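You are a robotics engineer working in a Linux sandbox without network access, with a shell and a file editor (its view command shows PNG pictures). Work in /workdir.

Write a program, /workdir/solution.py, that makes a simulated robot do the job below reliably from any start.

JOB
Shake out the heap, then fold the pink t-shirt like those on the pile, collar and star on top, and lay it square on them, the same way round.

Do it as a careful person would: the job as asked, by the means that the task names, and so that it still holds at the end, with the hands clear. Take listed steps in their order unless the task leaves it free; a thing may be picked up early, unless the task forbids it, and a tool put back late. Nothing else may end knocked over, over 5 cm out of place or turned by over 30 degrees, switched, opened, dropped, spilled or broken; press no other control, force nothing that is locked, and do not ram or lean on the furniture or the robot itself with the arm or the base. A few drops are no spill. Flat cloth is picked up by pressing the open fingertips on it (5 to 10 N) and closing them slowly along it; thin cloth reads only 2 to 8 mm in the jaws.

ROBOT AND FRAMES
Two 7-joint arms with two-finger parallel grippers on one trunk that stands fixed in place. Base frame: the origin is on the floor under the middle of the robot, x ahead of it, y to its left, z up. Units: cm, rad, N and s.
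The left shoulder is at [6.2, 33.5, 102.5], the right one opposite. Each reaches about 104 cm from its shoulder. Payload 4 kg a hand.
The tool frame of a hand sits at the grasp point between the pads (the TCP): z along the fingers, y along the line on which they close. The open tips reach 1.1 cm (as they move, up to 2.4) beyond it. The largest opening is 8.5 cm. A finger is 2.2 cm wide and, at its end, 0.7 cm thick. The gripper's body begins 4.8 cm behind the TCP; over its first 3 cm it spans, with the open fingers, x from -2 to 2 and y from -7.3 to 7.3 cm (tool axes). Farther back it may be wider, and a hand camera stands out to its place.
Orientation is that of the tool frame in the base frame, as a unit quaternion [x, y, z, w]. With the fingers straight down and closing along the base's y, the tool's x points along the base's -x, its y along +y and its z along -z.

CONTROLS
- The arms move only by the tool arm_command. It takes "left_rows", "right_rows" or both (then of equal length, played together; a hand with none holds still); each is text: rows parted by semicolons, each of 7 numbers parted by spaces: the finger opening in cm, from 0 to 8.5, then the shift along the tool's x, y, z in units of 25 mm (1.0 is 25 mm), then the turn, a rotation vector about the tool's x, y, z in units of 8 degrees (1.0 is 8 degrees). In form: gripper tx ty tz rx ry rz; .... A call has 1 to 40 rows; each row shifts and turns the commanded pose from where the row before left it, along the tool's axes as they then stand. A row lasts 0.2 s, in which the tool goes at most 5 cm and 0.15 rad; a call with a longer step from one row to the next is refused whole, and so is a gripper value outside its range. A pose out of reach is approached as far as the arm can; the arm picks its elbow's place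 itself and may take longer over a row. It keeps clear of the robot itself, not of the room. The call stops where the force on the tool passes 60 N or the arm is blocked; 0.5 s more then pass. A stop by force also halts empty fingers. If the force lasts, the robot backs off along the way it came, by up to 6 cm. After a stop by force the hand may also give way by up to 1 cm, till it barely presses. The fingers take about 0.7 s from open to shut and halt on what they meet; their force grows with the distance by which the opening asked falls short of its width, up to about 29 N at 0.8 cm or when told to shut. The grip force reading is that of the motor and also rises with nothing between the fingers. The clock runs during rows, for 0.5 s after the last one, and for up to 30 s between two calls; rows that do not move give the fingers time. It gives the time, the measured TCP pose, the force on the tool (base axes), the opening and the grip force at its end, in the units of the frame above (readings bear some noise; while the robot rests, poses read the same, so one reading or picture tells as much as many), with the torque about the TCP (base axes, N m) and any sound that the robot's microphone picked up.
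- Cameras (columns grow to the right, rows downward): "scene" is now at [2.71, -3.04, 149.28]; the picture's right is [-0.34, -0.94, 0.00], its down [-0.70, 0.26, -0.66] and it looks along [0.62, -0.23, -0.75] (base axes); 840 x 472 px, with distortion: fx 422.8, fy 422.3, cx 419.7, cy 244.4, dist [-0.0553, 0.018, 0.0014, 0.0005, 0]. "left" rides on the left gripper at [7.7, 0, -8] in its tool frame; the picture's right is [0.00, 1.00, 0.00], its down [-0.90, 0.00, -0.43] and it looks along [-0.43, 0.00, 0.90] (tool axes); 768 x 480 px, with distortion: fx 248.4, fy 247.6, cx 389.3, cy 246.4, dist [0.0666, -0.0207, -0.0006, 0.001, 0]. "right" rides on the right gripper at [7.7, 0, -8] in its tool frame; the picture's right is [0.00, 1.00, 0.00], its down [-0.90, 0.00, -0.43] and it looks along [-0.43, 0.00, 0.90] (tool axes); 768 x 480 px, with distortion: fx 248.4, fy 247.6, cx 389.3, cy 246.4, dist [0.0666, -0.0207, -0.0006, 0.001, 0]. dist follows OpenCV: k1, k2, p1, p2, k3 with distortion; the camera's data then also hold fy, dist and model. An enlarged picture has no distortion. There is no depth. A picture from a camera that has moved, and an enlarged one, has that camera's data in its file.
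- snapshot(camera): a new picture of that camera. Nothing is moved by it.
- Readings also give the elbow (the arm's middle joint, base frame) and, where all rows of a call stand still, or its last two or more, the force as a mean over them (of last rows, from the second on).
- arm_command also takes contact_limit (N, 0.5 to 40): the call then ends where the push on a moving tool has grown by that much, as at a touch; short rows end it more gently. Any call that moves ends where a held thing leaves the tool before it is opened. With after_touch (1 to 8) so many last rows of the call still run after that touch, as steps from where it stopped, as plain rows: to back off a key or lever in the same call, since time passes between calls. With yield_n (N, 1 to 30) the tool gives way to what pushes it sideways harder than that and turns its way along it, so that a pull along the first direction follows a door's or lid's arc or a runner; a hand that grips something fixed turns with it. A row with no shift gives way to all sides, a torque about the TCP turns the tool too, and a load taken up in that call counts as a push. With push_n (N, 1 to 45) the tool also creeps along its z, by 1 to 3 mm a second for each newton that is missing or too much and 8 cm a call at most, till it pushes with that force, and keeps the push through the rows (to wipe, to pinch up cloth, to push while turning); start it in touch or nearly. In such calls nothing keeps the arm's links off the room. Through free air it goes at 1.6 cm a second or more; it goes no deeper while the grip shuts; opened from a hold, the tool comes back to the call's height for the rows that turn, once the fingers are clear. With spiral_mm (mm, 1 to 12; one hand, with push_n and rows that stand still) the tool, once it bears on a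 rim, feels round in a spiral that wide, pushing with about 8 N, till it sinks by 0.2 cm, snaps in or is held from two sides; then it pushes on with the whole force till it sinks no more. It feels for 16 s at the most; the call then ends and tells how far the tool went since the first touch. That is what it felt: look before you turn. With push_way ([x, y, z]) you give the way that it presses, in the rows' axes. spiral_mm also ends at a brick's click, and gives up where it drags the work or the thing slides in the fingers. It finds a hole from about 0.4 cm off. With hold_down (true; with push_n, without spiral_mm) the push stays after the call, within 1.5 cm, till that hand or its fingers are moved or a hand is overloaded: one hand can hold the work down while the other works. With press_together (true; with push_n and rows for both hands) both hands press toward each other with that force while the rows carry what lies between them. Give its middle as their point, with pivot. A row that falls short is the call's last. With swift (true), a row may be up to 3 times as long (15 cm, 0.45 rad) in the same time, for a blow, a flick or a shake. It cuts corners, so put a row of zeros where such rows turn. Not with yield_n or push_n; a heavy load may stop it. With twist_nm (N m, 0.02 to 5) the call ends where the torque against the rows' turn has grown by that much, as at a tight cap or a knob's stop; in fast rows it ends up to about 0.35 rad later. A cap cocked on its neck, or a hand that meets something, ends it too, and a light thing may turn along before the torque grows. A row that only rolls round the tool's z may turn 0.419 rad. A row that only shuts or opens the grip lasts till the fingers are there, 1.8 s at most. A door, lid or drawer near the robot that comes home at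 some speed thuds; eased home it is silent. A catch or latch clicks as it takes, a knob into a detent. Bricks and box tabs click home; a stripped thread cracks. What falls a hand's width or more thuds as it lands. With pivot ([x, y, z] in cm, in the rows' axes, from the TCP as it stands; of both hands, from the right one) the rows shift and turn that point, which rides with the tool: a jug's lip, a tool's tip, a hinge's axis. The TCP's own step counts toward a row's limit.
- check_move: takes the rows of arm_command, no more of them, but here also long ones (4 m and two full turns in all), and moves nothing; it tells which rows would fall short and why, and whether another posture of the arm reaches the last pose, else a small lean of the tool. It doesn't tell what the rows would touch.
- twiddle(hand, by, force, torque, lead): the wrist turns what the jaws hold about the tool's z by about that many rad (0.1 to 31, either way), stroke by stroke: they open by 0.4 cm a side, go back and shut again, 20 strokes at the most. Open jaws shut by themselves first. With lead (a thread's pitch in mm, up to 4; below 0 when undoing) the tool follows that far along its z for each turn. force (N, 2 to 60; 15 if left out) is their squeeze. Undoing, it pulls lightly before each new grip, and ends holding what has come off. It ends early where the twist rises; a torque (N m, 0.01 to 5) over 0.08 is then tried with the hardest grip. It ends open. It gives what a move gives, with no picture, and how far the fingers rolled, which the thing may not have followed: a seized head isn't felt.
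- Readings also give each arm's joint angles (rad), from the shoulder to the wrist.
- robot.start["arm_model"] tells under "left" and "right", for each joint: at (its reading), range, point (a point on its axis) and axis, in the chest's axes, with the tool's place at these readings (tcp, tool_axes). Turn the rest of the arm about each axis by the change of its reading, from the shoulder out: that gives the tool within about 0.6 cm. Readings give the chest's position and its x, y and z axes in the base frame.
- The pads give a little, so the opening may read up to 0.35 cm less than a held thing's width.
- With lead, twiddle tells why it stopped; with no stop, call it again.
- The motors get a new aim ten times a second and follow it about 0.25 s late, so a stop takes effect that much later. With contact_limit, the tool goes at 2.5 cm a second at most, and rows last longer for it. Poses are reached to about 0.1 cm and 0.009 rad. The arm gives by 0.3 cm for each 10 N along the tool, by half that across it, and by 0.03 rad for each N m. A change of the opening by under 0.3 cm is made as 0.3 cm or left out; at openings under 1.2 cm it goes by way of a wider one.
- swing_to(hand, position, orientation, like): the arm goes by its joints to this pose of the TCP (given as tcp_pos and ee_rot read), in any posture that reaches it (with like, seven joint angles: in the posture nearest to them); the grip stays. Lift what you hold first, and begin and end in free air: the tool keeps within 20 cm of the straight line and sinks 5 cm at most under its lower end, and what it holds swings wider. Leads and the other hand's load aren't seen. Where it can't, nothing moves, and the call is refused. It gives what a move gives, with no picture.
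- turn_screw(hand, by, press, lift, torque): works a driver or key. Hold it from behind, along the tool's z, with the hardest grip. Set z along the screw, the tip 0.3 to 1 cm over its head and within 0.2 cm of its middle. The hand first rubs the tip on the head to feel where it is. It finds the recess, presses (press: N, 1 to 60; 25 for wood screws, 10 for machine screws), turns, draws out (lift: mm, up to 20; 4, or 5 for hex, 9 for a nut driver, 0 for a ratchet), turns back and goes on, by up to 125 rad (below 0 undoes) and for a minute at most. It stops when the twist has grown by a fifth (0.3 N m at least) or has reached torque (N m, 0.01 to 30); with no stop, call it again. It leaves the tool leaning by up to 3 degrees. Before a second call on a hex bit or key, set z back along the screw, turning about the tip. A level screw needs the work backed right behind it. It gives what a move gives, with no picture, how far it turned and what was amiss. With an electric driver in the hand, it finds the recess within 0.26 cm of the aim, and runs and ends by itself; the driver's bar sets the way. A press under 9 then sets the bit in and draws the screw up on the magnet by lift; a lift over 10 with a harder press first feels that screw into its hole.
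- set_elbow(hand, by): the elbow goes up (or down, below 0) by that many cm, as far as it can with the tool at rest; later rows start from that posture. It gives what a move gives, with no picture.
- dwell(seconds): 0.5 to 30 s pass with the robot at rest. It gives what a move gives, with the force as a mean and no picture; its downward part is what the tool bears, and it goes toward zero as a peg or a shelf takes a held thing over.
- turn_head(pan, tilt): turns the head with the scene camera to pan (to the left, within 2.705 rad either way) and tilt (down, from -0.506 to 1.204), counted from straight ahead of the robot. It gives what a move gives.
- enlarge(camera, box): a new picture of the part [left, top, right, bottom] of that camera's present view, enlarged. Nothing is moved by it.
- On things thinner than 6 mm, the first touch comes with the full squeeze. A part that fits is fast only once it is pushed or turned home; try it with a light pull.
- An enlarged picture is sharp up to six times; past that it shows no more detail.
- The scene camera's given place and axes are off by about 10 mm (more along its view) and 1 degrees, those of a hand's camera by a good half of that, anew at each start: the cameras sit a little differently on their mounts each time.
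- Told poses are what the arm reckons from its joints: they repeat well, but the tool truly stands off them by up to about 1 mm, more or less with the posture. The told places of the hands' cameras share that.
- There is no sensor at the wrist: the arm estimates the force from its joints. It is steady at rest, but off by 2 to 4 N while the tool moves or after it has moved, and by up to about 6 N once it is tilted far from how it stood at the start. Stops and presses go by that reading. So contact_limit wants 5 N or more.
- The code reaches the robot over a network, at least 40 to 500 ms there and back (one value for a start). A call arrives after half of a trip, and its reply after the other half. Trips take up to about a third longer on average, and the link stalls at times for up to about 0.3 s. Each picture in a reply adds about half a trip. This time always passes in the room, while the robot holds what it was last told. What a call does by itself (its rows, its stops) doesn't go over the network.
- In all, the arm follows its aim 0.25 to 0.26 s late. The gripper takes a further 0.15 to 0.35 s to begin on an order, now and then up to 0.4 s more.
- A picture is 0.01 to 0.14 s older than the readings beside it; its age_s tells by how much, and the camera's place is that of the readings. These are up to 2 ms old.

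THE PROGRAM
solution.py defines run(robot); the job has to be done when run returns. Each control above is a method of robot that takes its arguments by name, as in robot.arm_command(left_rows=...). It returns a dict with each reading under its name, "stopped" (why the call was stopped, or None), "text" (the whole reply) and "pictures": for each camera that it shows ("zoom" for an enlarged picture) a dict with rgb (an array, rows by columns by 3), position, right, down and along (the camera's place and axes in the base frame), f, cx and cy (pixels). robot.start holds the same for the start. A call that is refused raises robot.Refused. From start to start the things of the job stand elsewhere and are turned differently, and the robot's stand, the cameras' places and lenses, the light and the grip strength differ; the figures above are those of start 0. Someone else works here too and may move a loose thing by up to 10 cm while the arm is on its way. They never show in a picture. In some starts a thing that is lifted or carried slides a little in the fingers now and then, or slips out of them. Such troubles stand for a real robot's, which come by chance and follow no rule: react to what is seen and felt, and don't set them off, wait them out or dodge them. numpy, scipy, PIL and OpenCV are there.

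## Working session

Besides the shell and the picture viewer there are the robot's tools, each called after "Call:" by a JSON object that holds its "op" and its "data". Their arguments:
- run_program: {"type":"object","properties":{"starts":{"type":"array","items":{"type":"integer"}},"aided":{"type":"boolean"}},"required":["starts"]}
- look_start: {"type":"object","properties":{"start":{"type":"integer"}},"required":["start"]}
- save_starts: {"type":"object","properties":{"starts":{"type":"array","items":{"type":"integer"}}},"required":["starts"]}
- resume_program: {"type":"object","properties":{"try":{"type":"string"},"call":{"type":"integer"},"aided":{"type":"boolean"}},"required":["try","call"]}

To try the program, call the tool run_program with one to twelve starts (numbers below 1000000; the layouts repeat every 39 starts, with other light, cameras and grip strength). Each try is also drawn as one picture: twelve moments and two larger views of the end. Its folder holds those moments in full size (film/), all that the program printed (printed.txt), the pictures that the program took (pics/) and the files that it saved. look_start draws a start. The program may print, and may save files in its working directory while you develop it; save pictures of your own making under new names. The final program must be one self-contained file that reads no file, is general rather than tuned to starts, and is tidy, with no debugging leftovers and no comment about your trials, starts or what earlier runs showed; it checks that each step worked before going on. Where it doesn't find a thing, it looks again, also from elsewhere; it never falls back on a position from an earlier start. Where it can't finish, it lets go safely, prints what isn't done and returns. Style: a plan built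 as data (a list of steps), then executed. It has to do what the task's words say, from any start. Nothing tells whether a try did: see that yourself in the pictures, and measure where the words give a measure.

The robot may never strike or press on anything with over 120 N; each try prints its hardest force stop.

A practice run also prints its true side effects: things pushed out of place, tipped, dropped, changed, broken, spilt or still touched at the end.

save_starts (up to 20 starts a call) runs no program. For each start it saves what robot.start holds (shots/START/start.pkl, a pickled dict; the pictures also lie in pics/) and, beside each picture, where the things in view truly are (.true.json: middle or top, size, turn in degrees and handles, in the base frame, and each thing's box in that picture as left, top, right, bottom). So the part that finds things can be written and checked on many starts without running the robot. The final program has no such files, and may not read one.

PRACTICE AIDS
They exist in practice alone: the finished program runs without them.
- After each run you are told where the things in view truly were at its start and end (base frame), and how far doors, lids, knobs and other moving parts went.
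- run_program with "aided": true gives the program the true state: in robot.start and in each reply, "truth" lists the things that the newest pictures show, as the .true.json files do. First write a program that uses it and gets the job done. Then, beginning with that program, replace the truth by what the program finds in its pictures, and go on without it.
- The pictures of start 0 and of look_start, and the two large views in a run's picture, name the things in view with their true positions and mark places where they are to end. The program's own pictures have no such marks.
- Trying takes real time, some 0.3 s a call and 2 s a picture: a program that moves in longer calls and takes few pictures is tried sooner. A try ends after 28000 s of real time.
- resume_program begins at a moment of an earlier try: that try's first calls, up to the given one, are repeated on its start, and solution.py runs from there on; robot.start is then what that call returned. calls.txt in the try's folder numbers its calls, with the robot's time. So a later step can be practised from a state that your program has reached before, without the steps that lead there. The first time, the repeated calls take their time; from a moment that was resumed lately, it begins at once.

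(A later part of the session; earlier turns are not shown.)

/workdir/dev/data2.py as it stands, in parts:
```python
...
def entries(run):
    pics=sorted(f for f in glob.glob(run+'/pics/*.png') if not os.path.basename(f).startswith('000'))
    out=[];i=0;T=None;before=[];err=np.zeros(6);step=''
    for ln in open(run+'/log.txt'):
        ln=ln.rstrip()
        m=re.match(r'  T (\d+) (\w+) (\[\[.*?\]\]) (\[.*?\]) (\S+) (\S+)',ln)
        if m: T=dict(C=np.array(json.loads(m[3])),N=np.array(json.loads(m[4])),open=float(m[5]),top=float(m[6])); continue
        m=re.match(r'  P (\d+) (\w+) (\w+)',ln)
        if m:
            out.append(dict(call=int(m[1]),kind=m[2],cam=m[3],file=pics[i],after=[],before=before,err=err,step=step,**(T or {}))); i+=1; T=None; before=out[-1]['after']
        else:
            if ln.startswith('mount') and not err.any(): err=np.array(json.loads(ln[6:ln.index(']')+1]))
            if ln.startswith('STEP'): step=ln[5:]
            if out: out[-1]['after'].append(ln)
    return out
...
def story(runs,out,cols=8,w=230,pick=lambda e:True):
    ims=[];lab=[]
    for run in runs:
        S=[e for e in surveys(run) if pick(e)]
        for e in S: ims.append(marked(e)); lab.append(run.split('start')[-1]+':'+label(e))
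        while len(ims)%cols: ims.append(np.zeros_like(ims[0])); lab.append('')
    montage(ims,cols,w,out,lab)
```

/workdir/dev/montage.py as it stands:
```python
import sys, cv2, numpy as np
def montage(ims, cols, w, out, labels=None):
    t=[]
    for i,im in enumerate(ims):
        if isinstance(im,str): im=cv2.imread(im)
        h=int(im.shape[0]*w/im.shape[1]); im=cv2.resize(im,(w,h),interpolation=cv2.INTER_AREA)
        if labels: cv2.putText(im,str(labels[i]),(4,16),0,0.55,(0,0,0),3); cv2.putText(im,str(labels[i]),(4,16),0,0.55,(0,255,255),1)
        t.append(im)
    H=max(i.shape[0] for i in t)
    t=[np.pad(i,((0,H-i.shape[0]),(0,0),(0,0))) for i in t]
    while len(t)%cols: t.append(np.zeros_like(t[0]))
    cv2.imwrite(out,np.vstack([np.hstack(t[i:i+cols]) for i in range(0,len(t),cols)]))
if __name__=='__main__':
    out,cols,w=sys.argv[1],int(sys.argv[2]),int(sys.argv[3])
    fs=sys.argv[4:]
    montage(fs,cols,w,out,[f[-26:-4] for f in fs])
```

View /workdir/view/a.png

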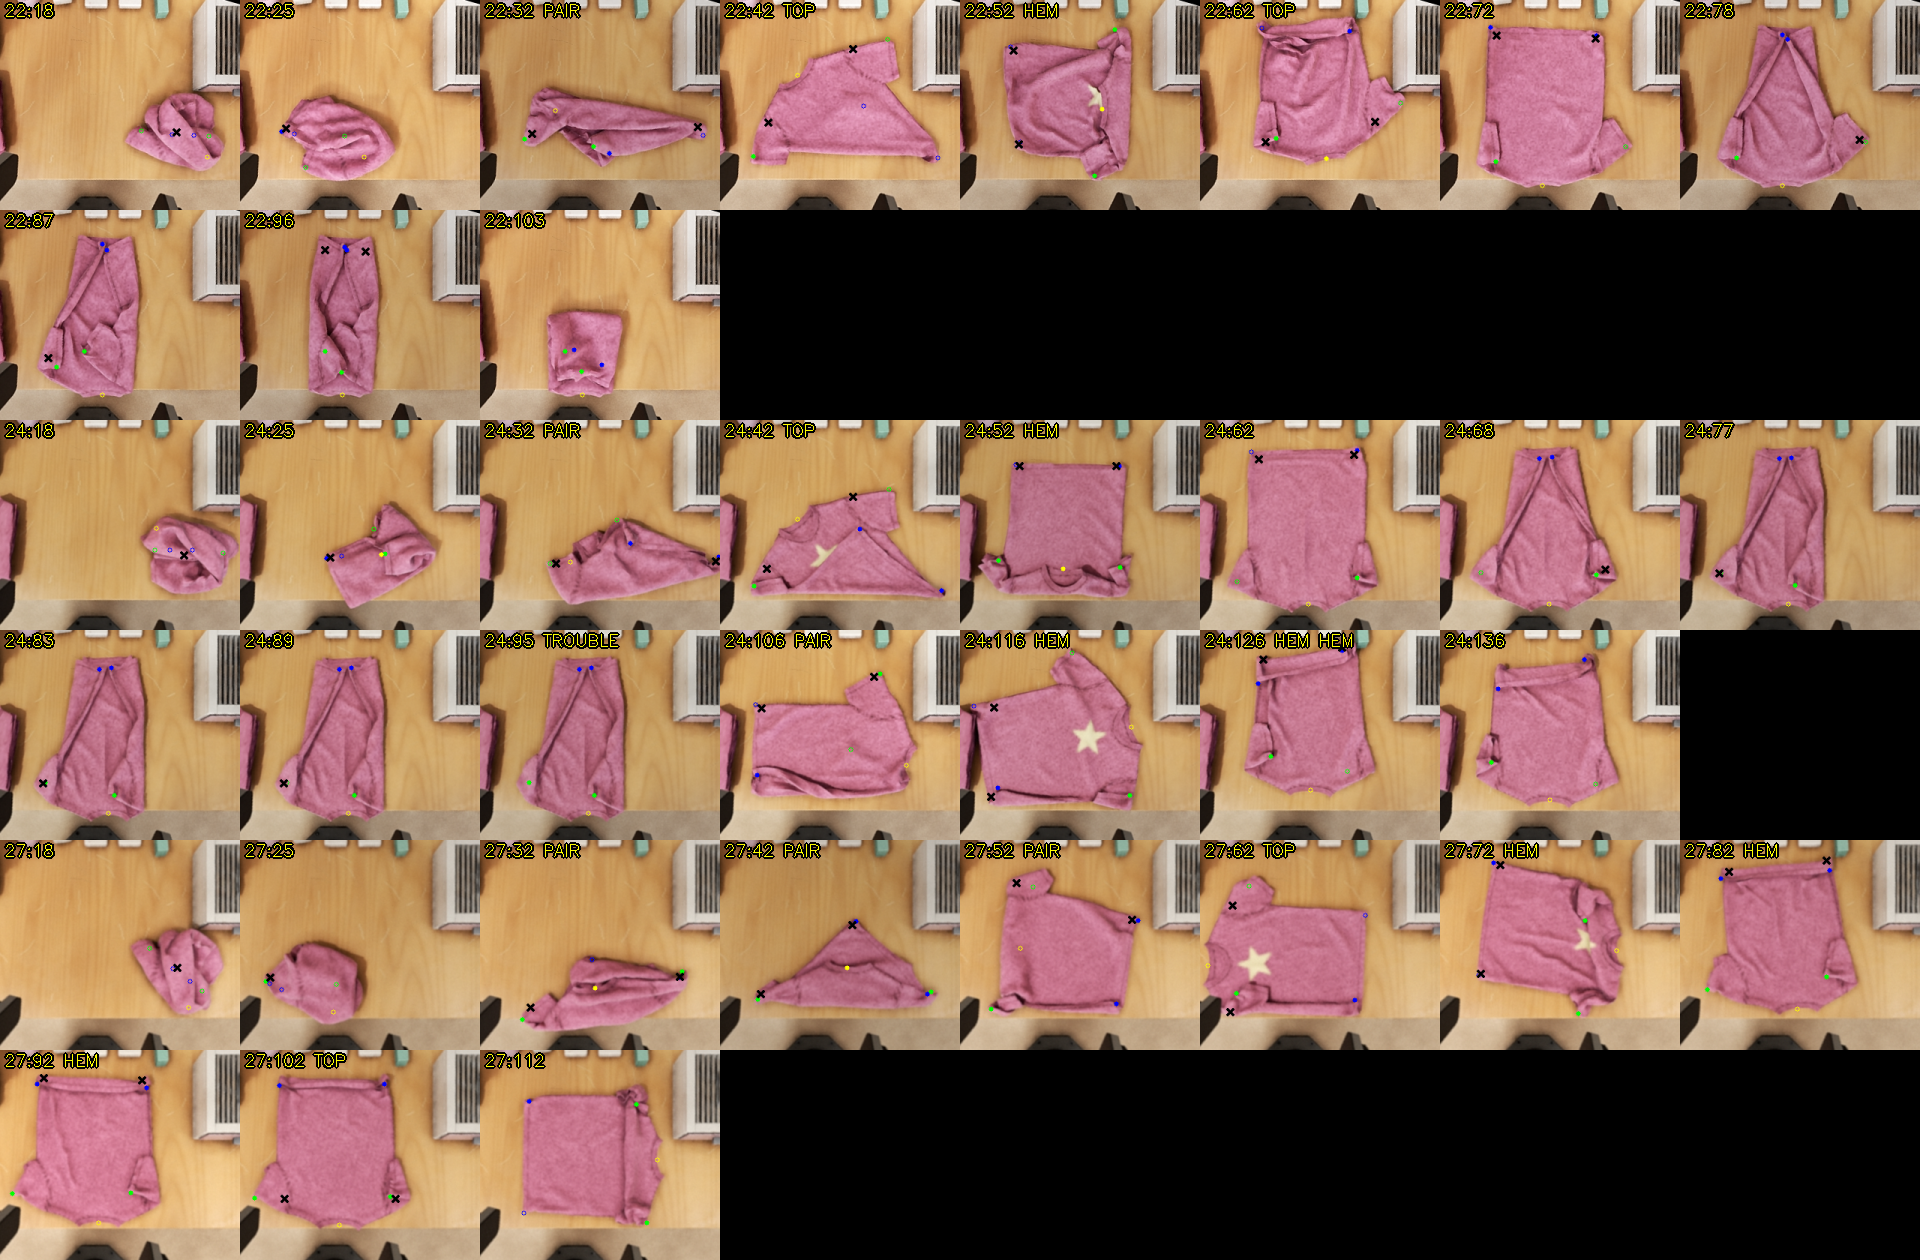

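View /workdir/view/b.png

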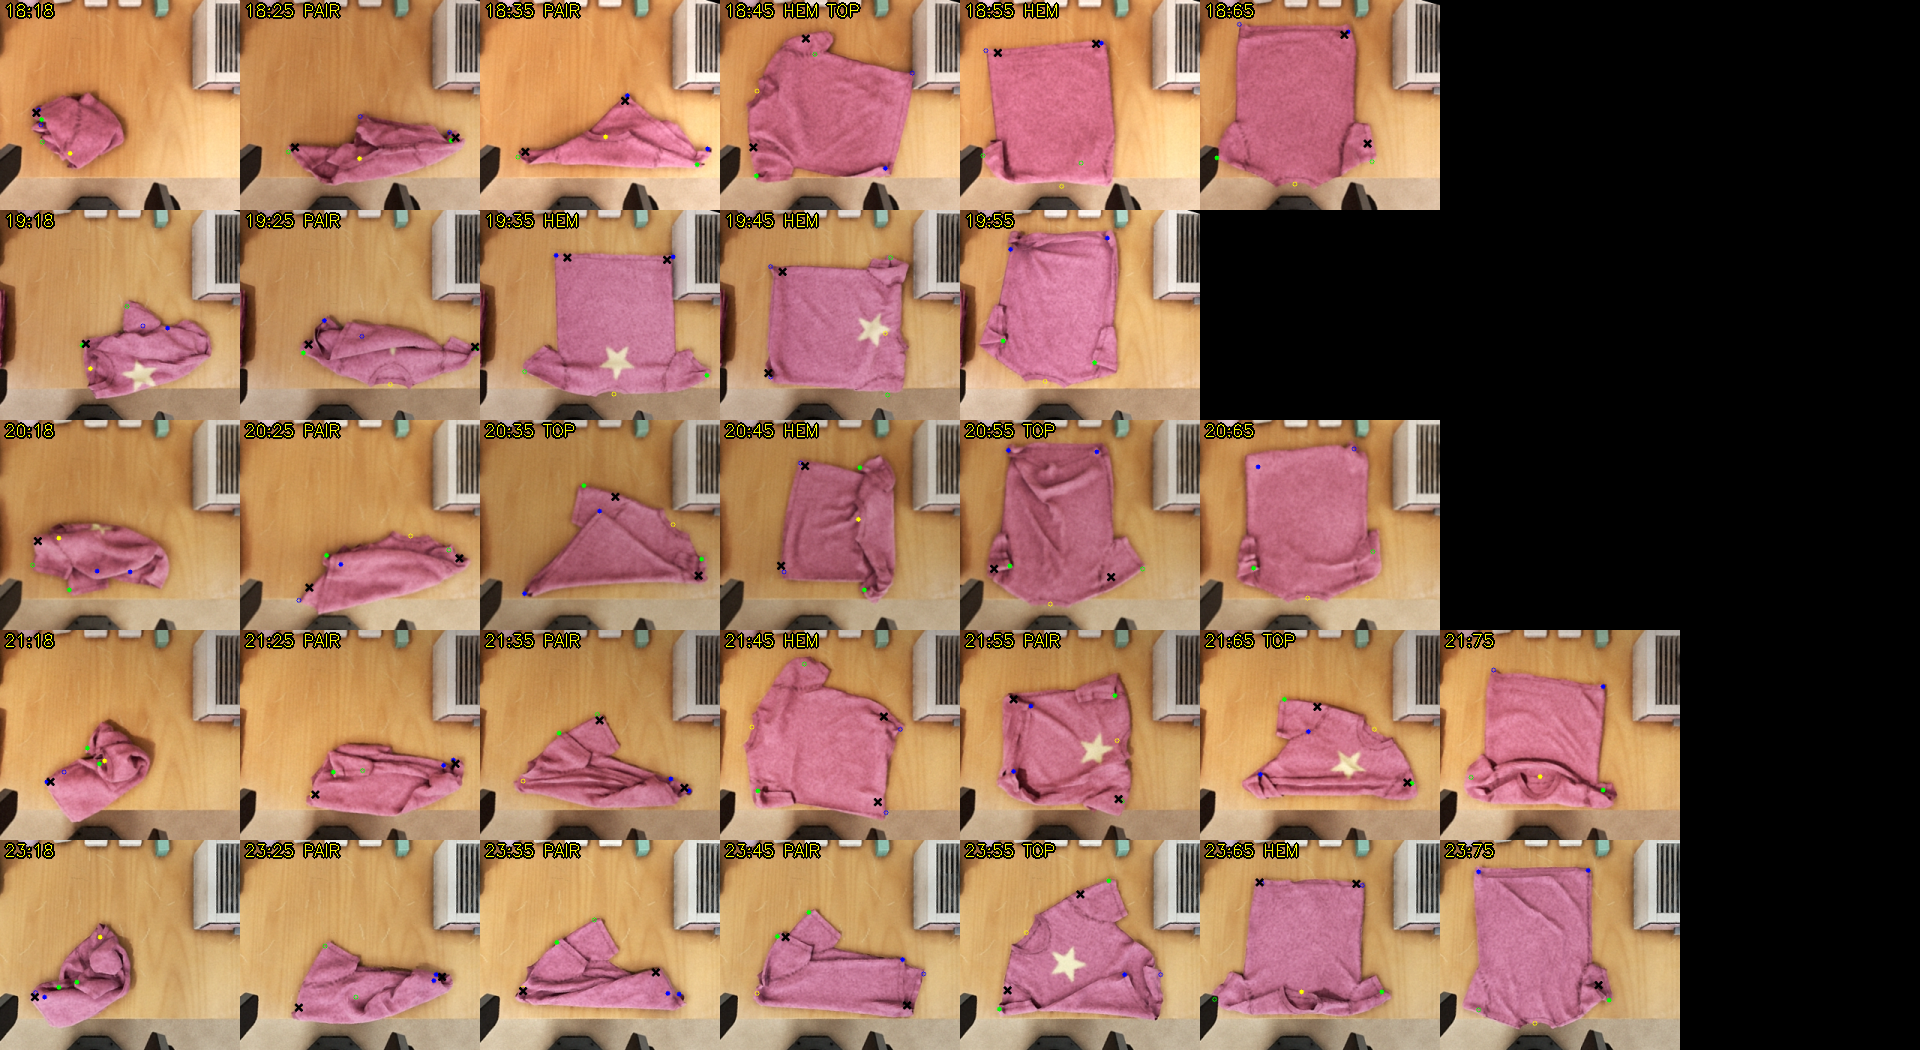

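View /workdir/view/c.png

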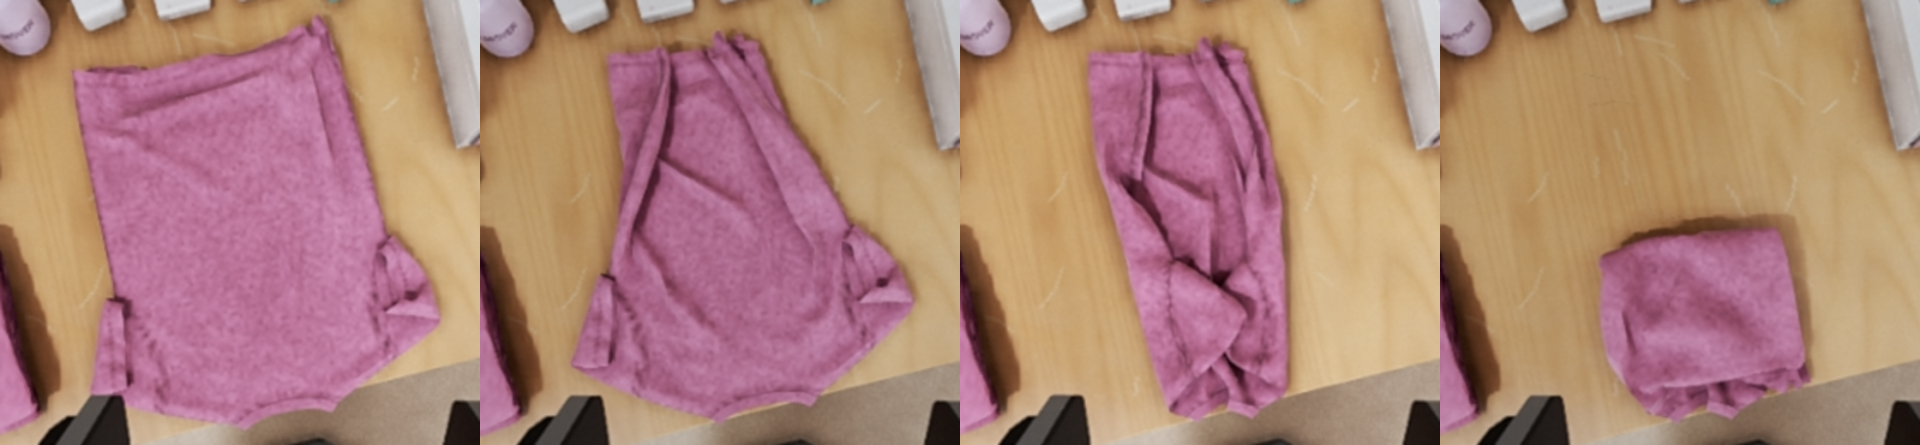

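```bash
cd /workdir/dev; sed -i "s/        ln=ln.rstrip()\$/        ln=ln.rstrip()\n        if not ln: continue/" data2.py; rm ../view/*.png; python - <<'E'
from data2 import *
story([f'../runs/009_start{k}' for k in (25,26,28)],'/workdir/view/a.png',cols=8,w=240)
story([f'../runs/009_start{k}' for k in (29,30,31)],'/workdir/view/b.png',cols=8,w=240)
story([f'../runs/009_start{k}' for k in (32,33,34)],'/workdir/view/c.png',cols=8,w=240)
E
ls ../view
```

```text
a.png
b.png
c.png
```

View /workdir/view/a.png

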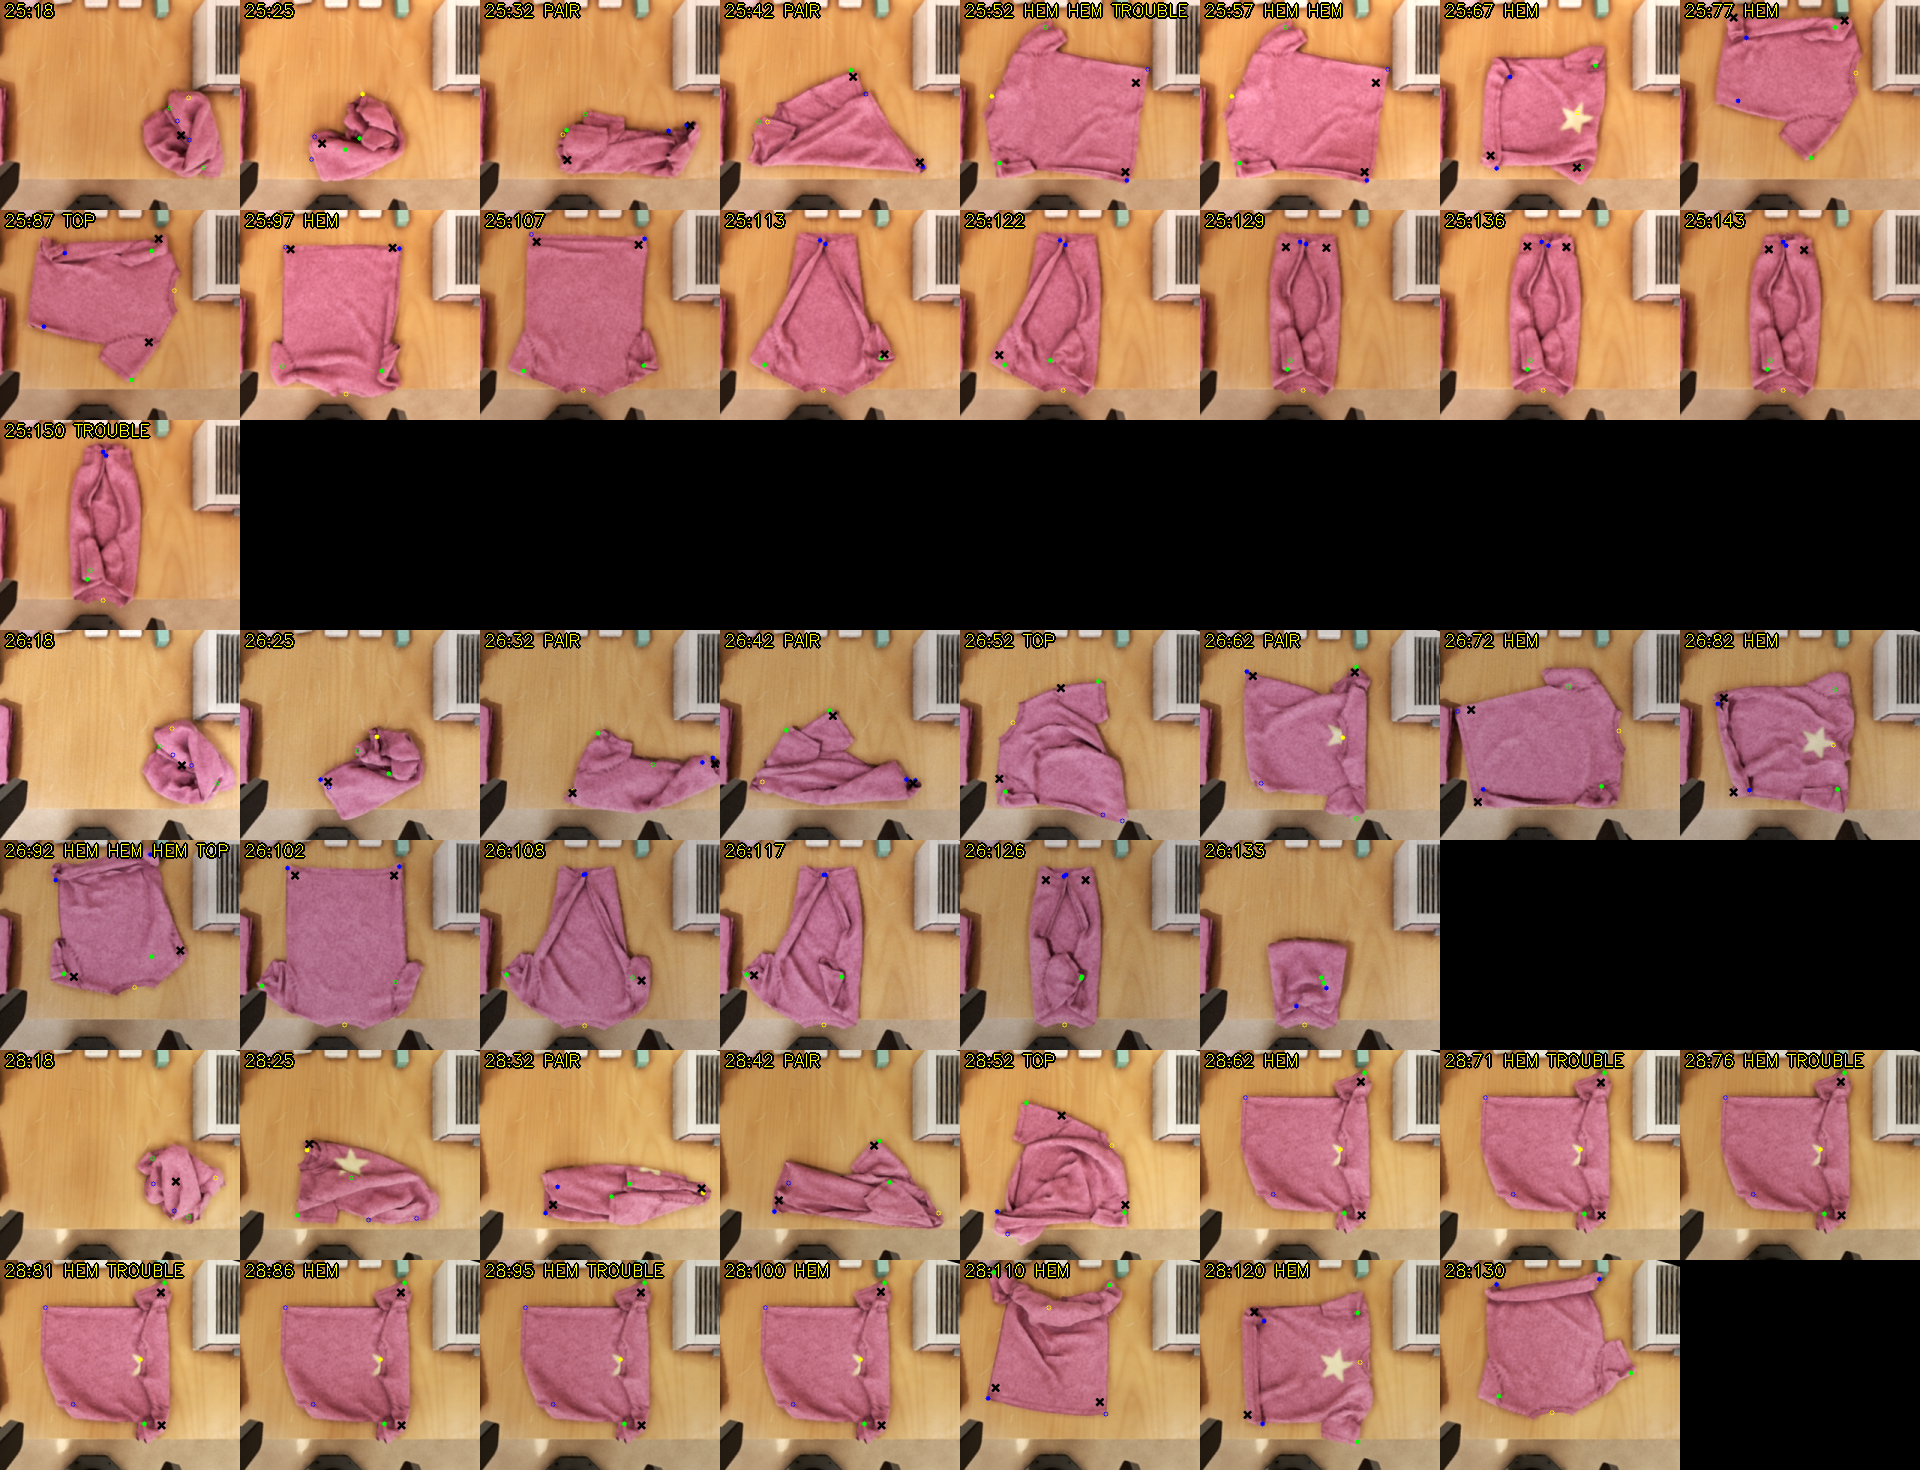

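View /workdir/view/b.png

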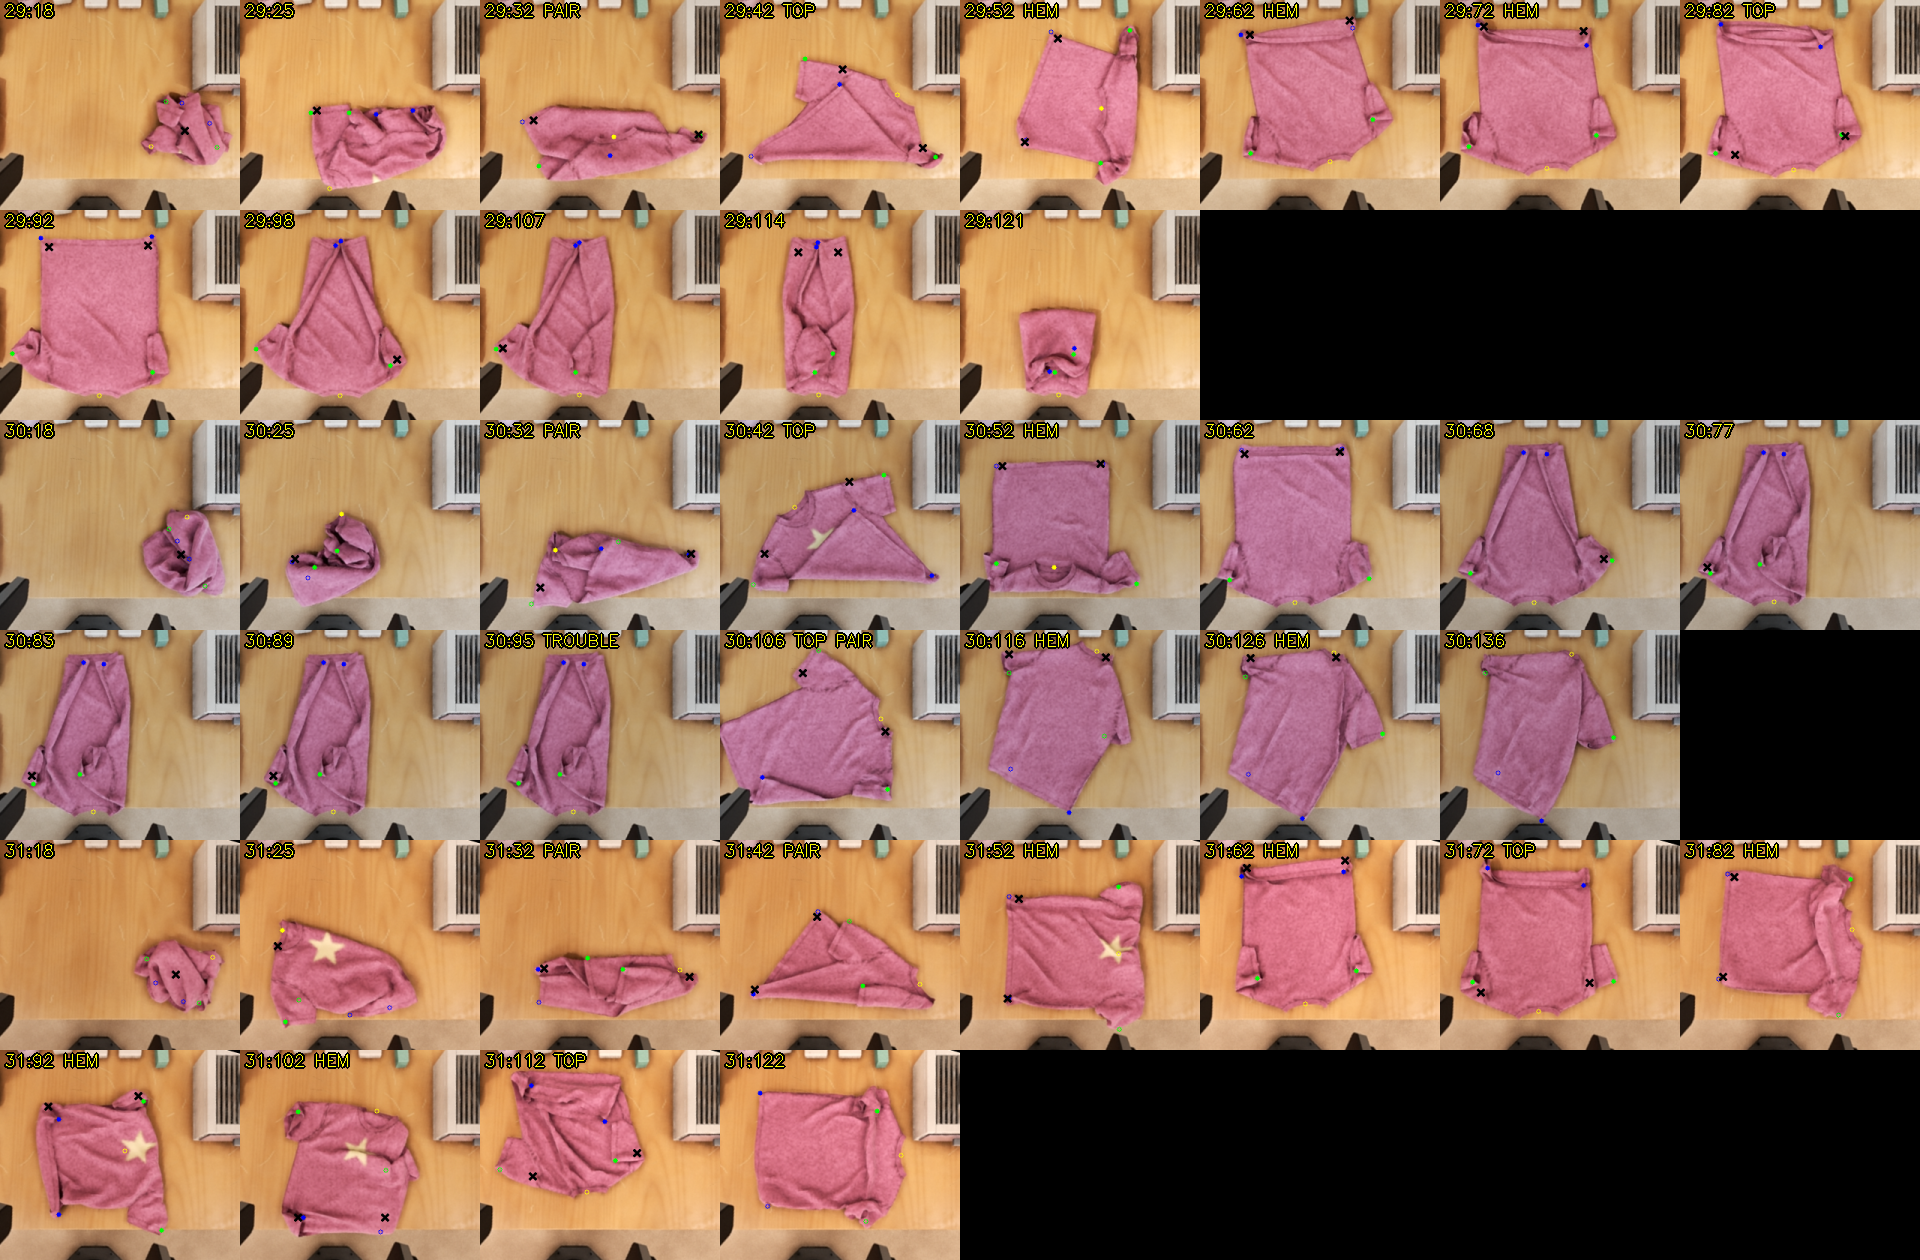

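View /workdir/view/c.png

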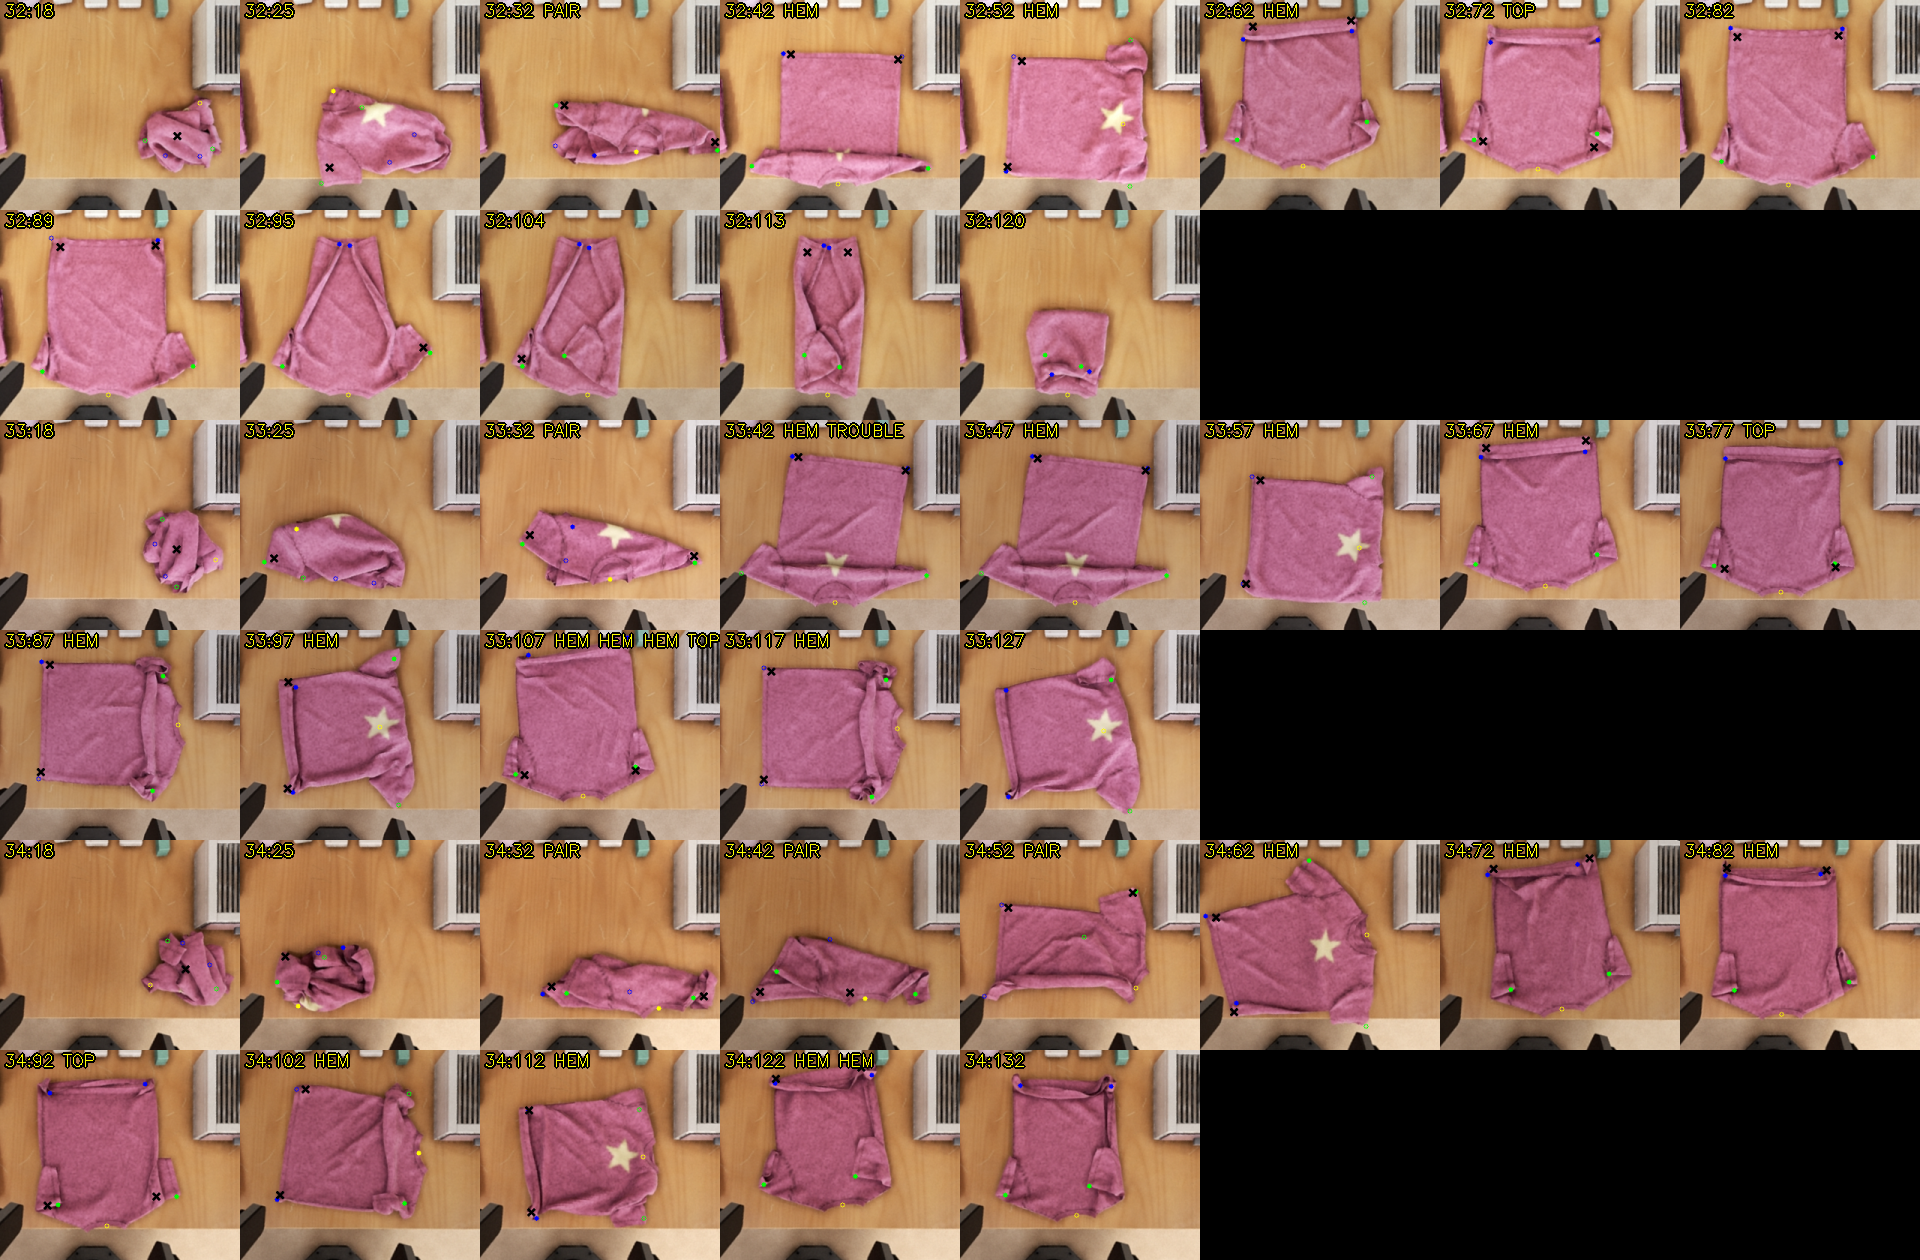

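```bash
cd /workdir/dev; s(){ awk -v a="#$2 " -v b="#$3 " 'index($0,a)==1{p=1} p{print} index($0,b)==1{exit}' ../runs/009_start$1/log.txt | grep -v "^  [PT] " | tr -d ',' | cut -c1-260; }; echo 24; s 24 66 80; echo 30;  s 30 75 80; echo 25; s 25 50 55; s 25 127 131; echo 28; s 28 60 74;  echo 33; s 33 40 49; echo 32; s 32 80 91
```

```text
24
30
25
28
33
32
```

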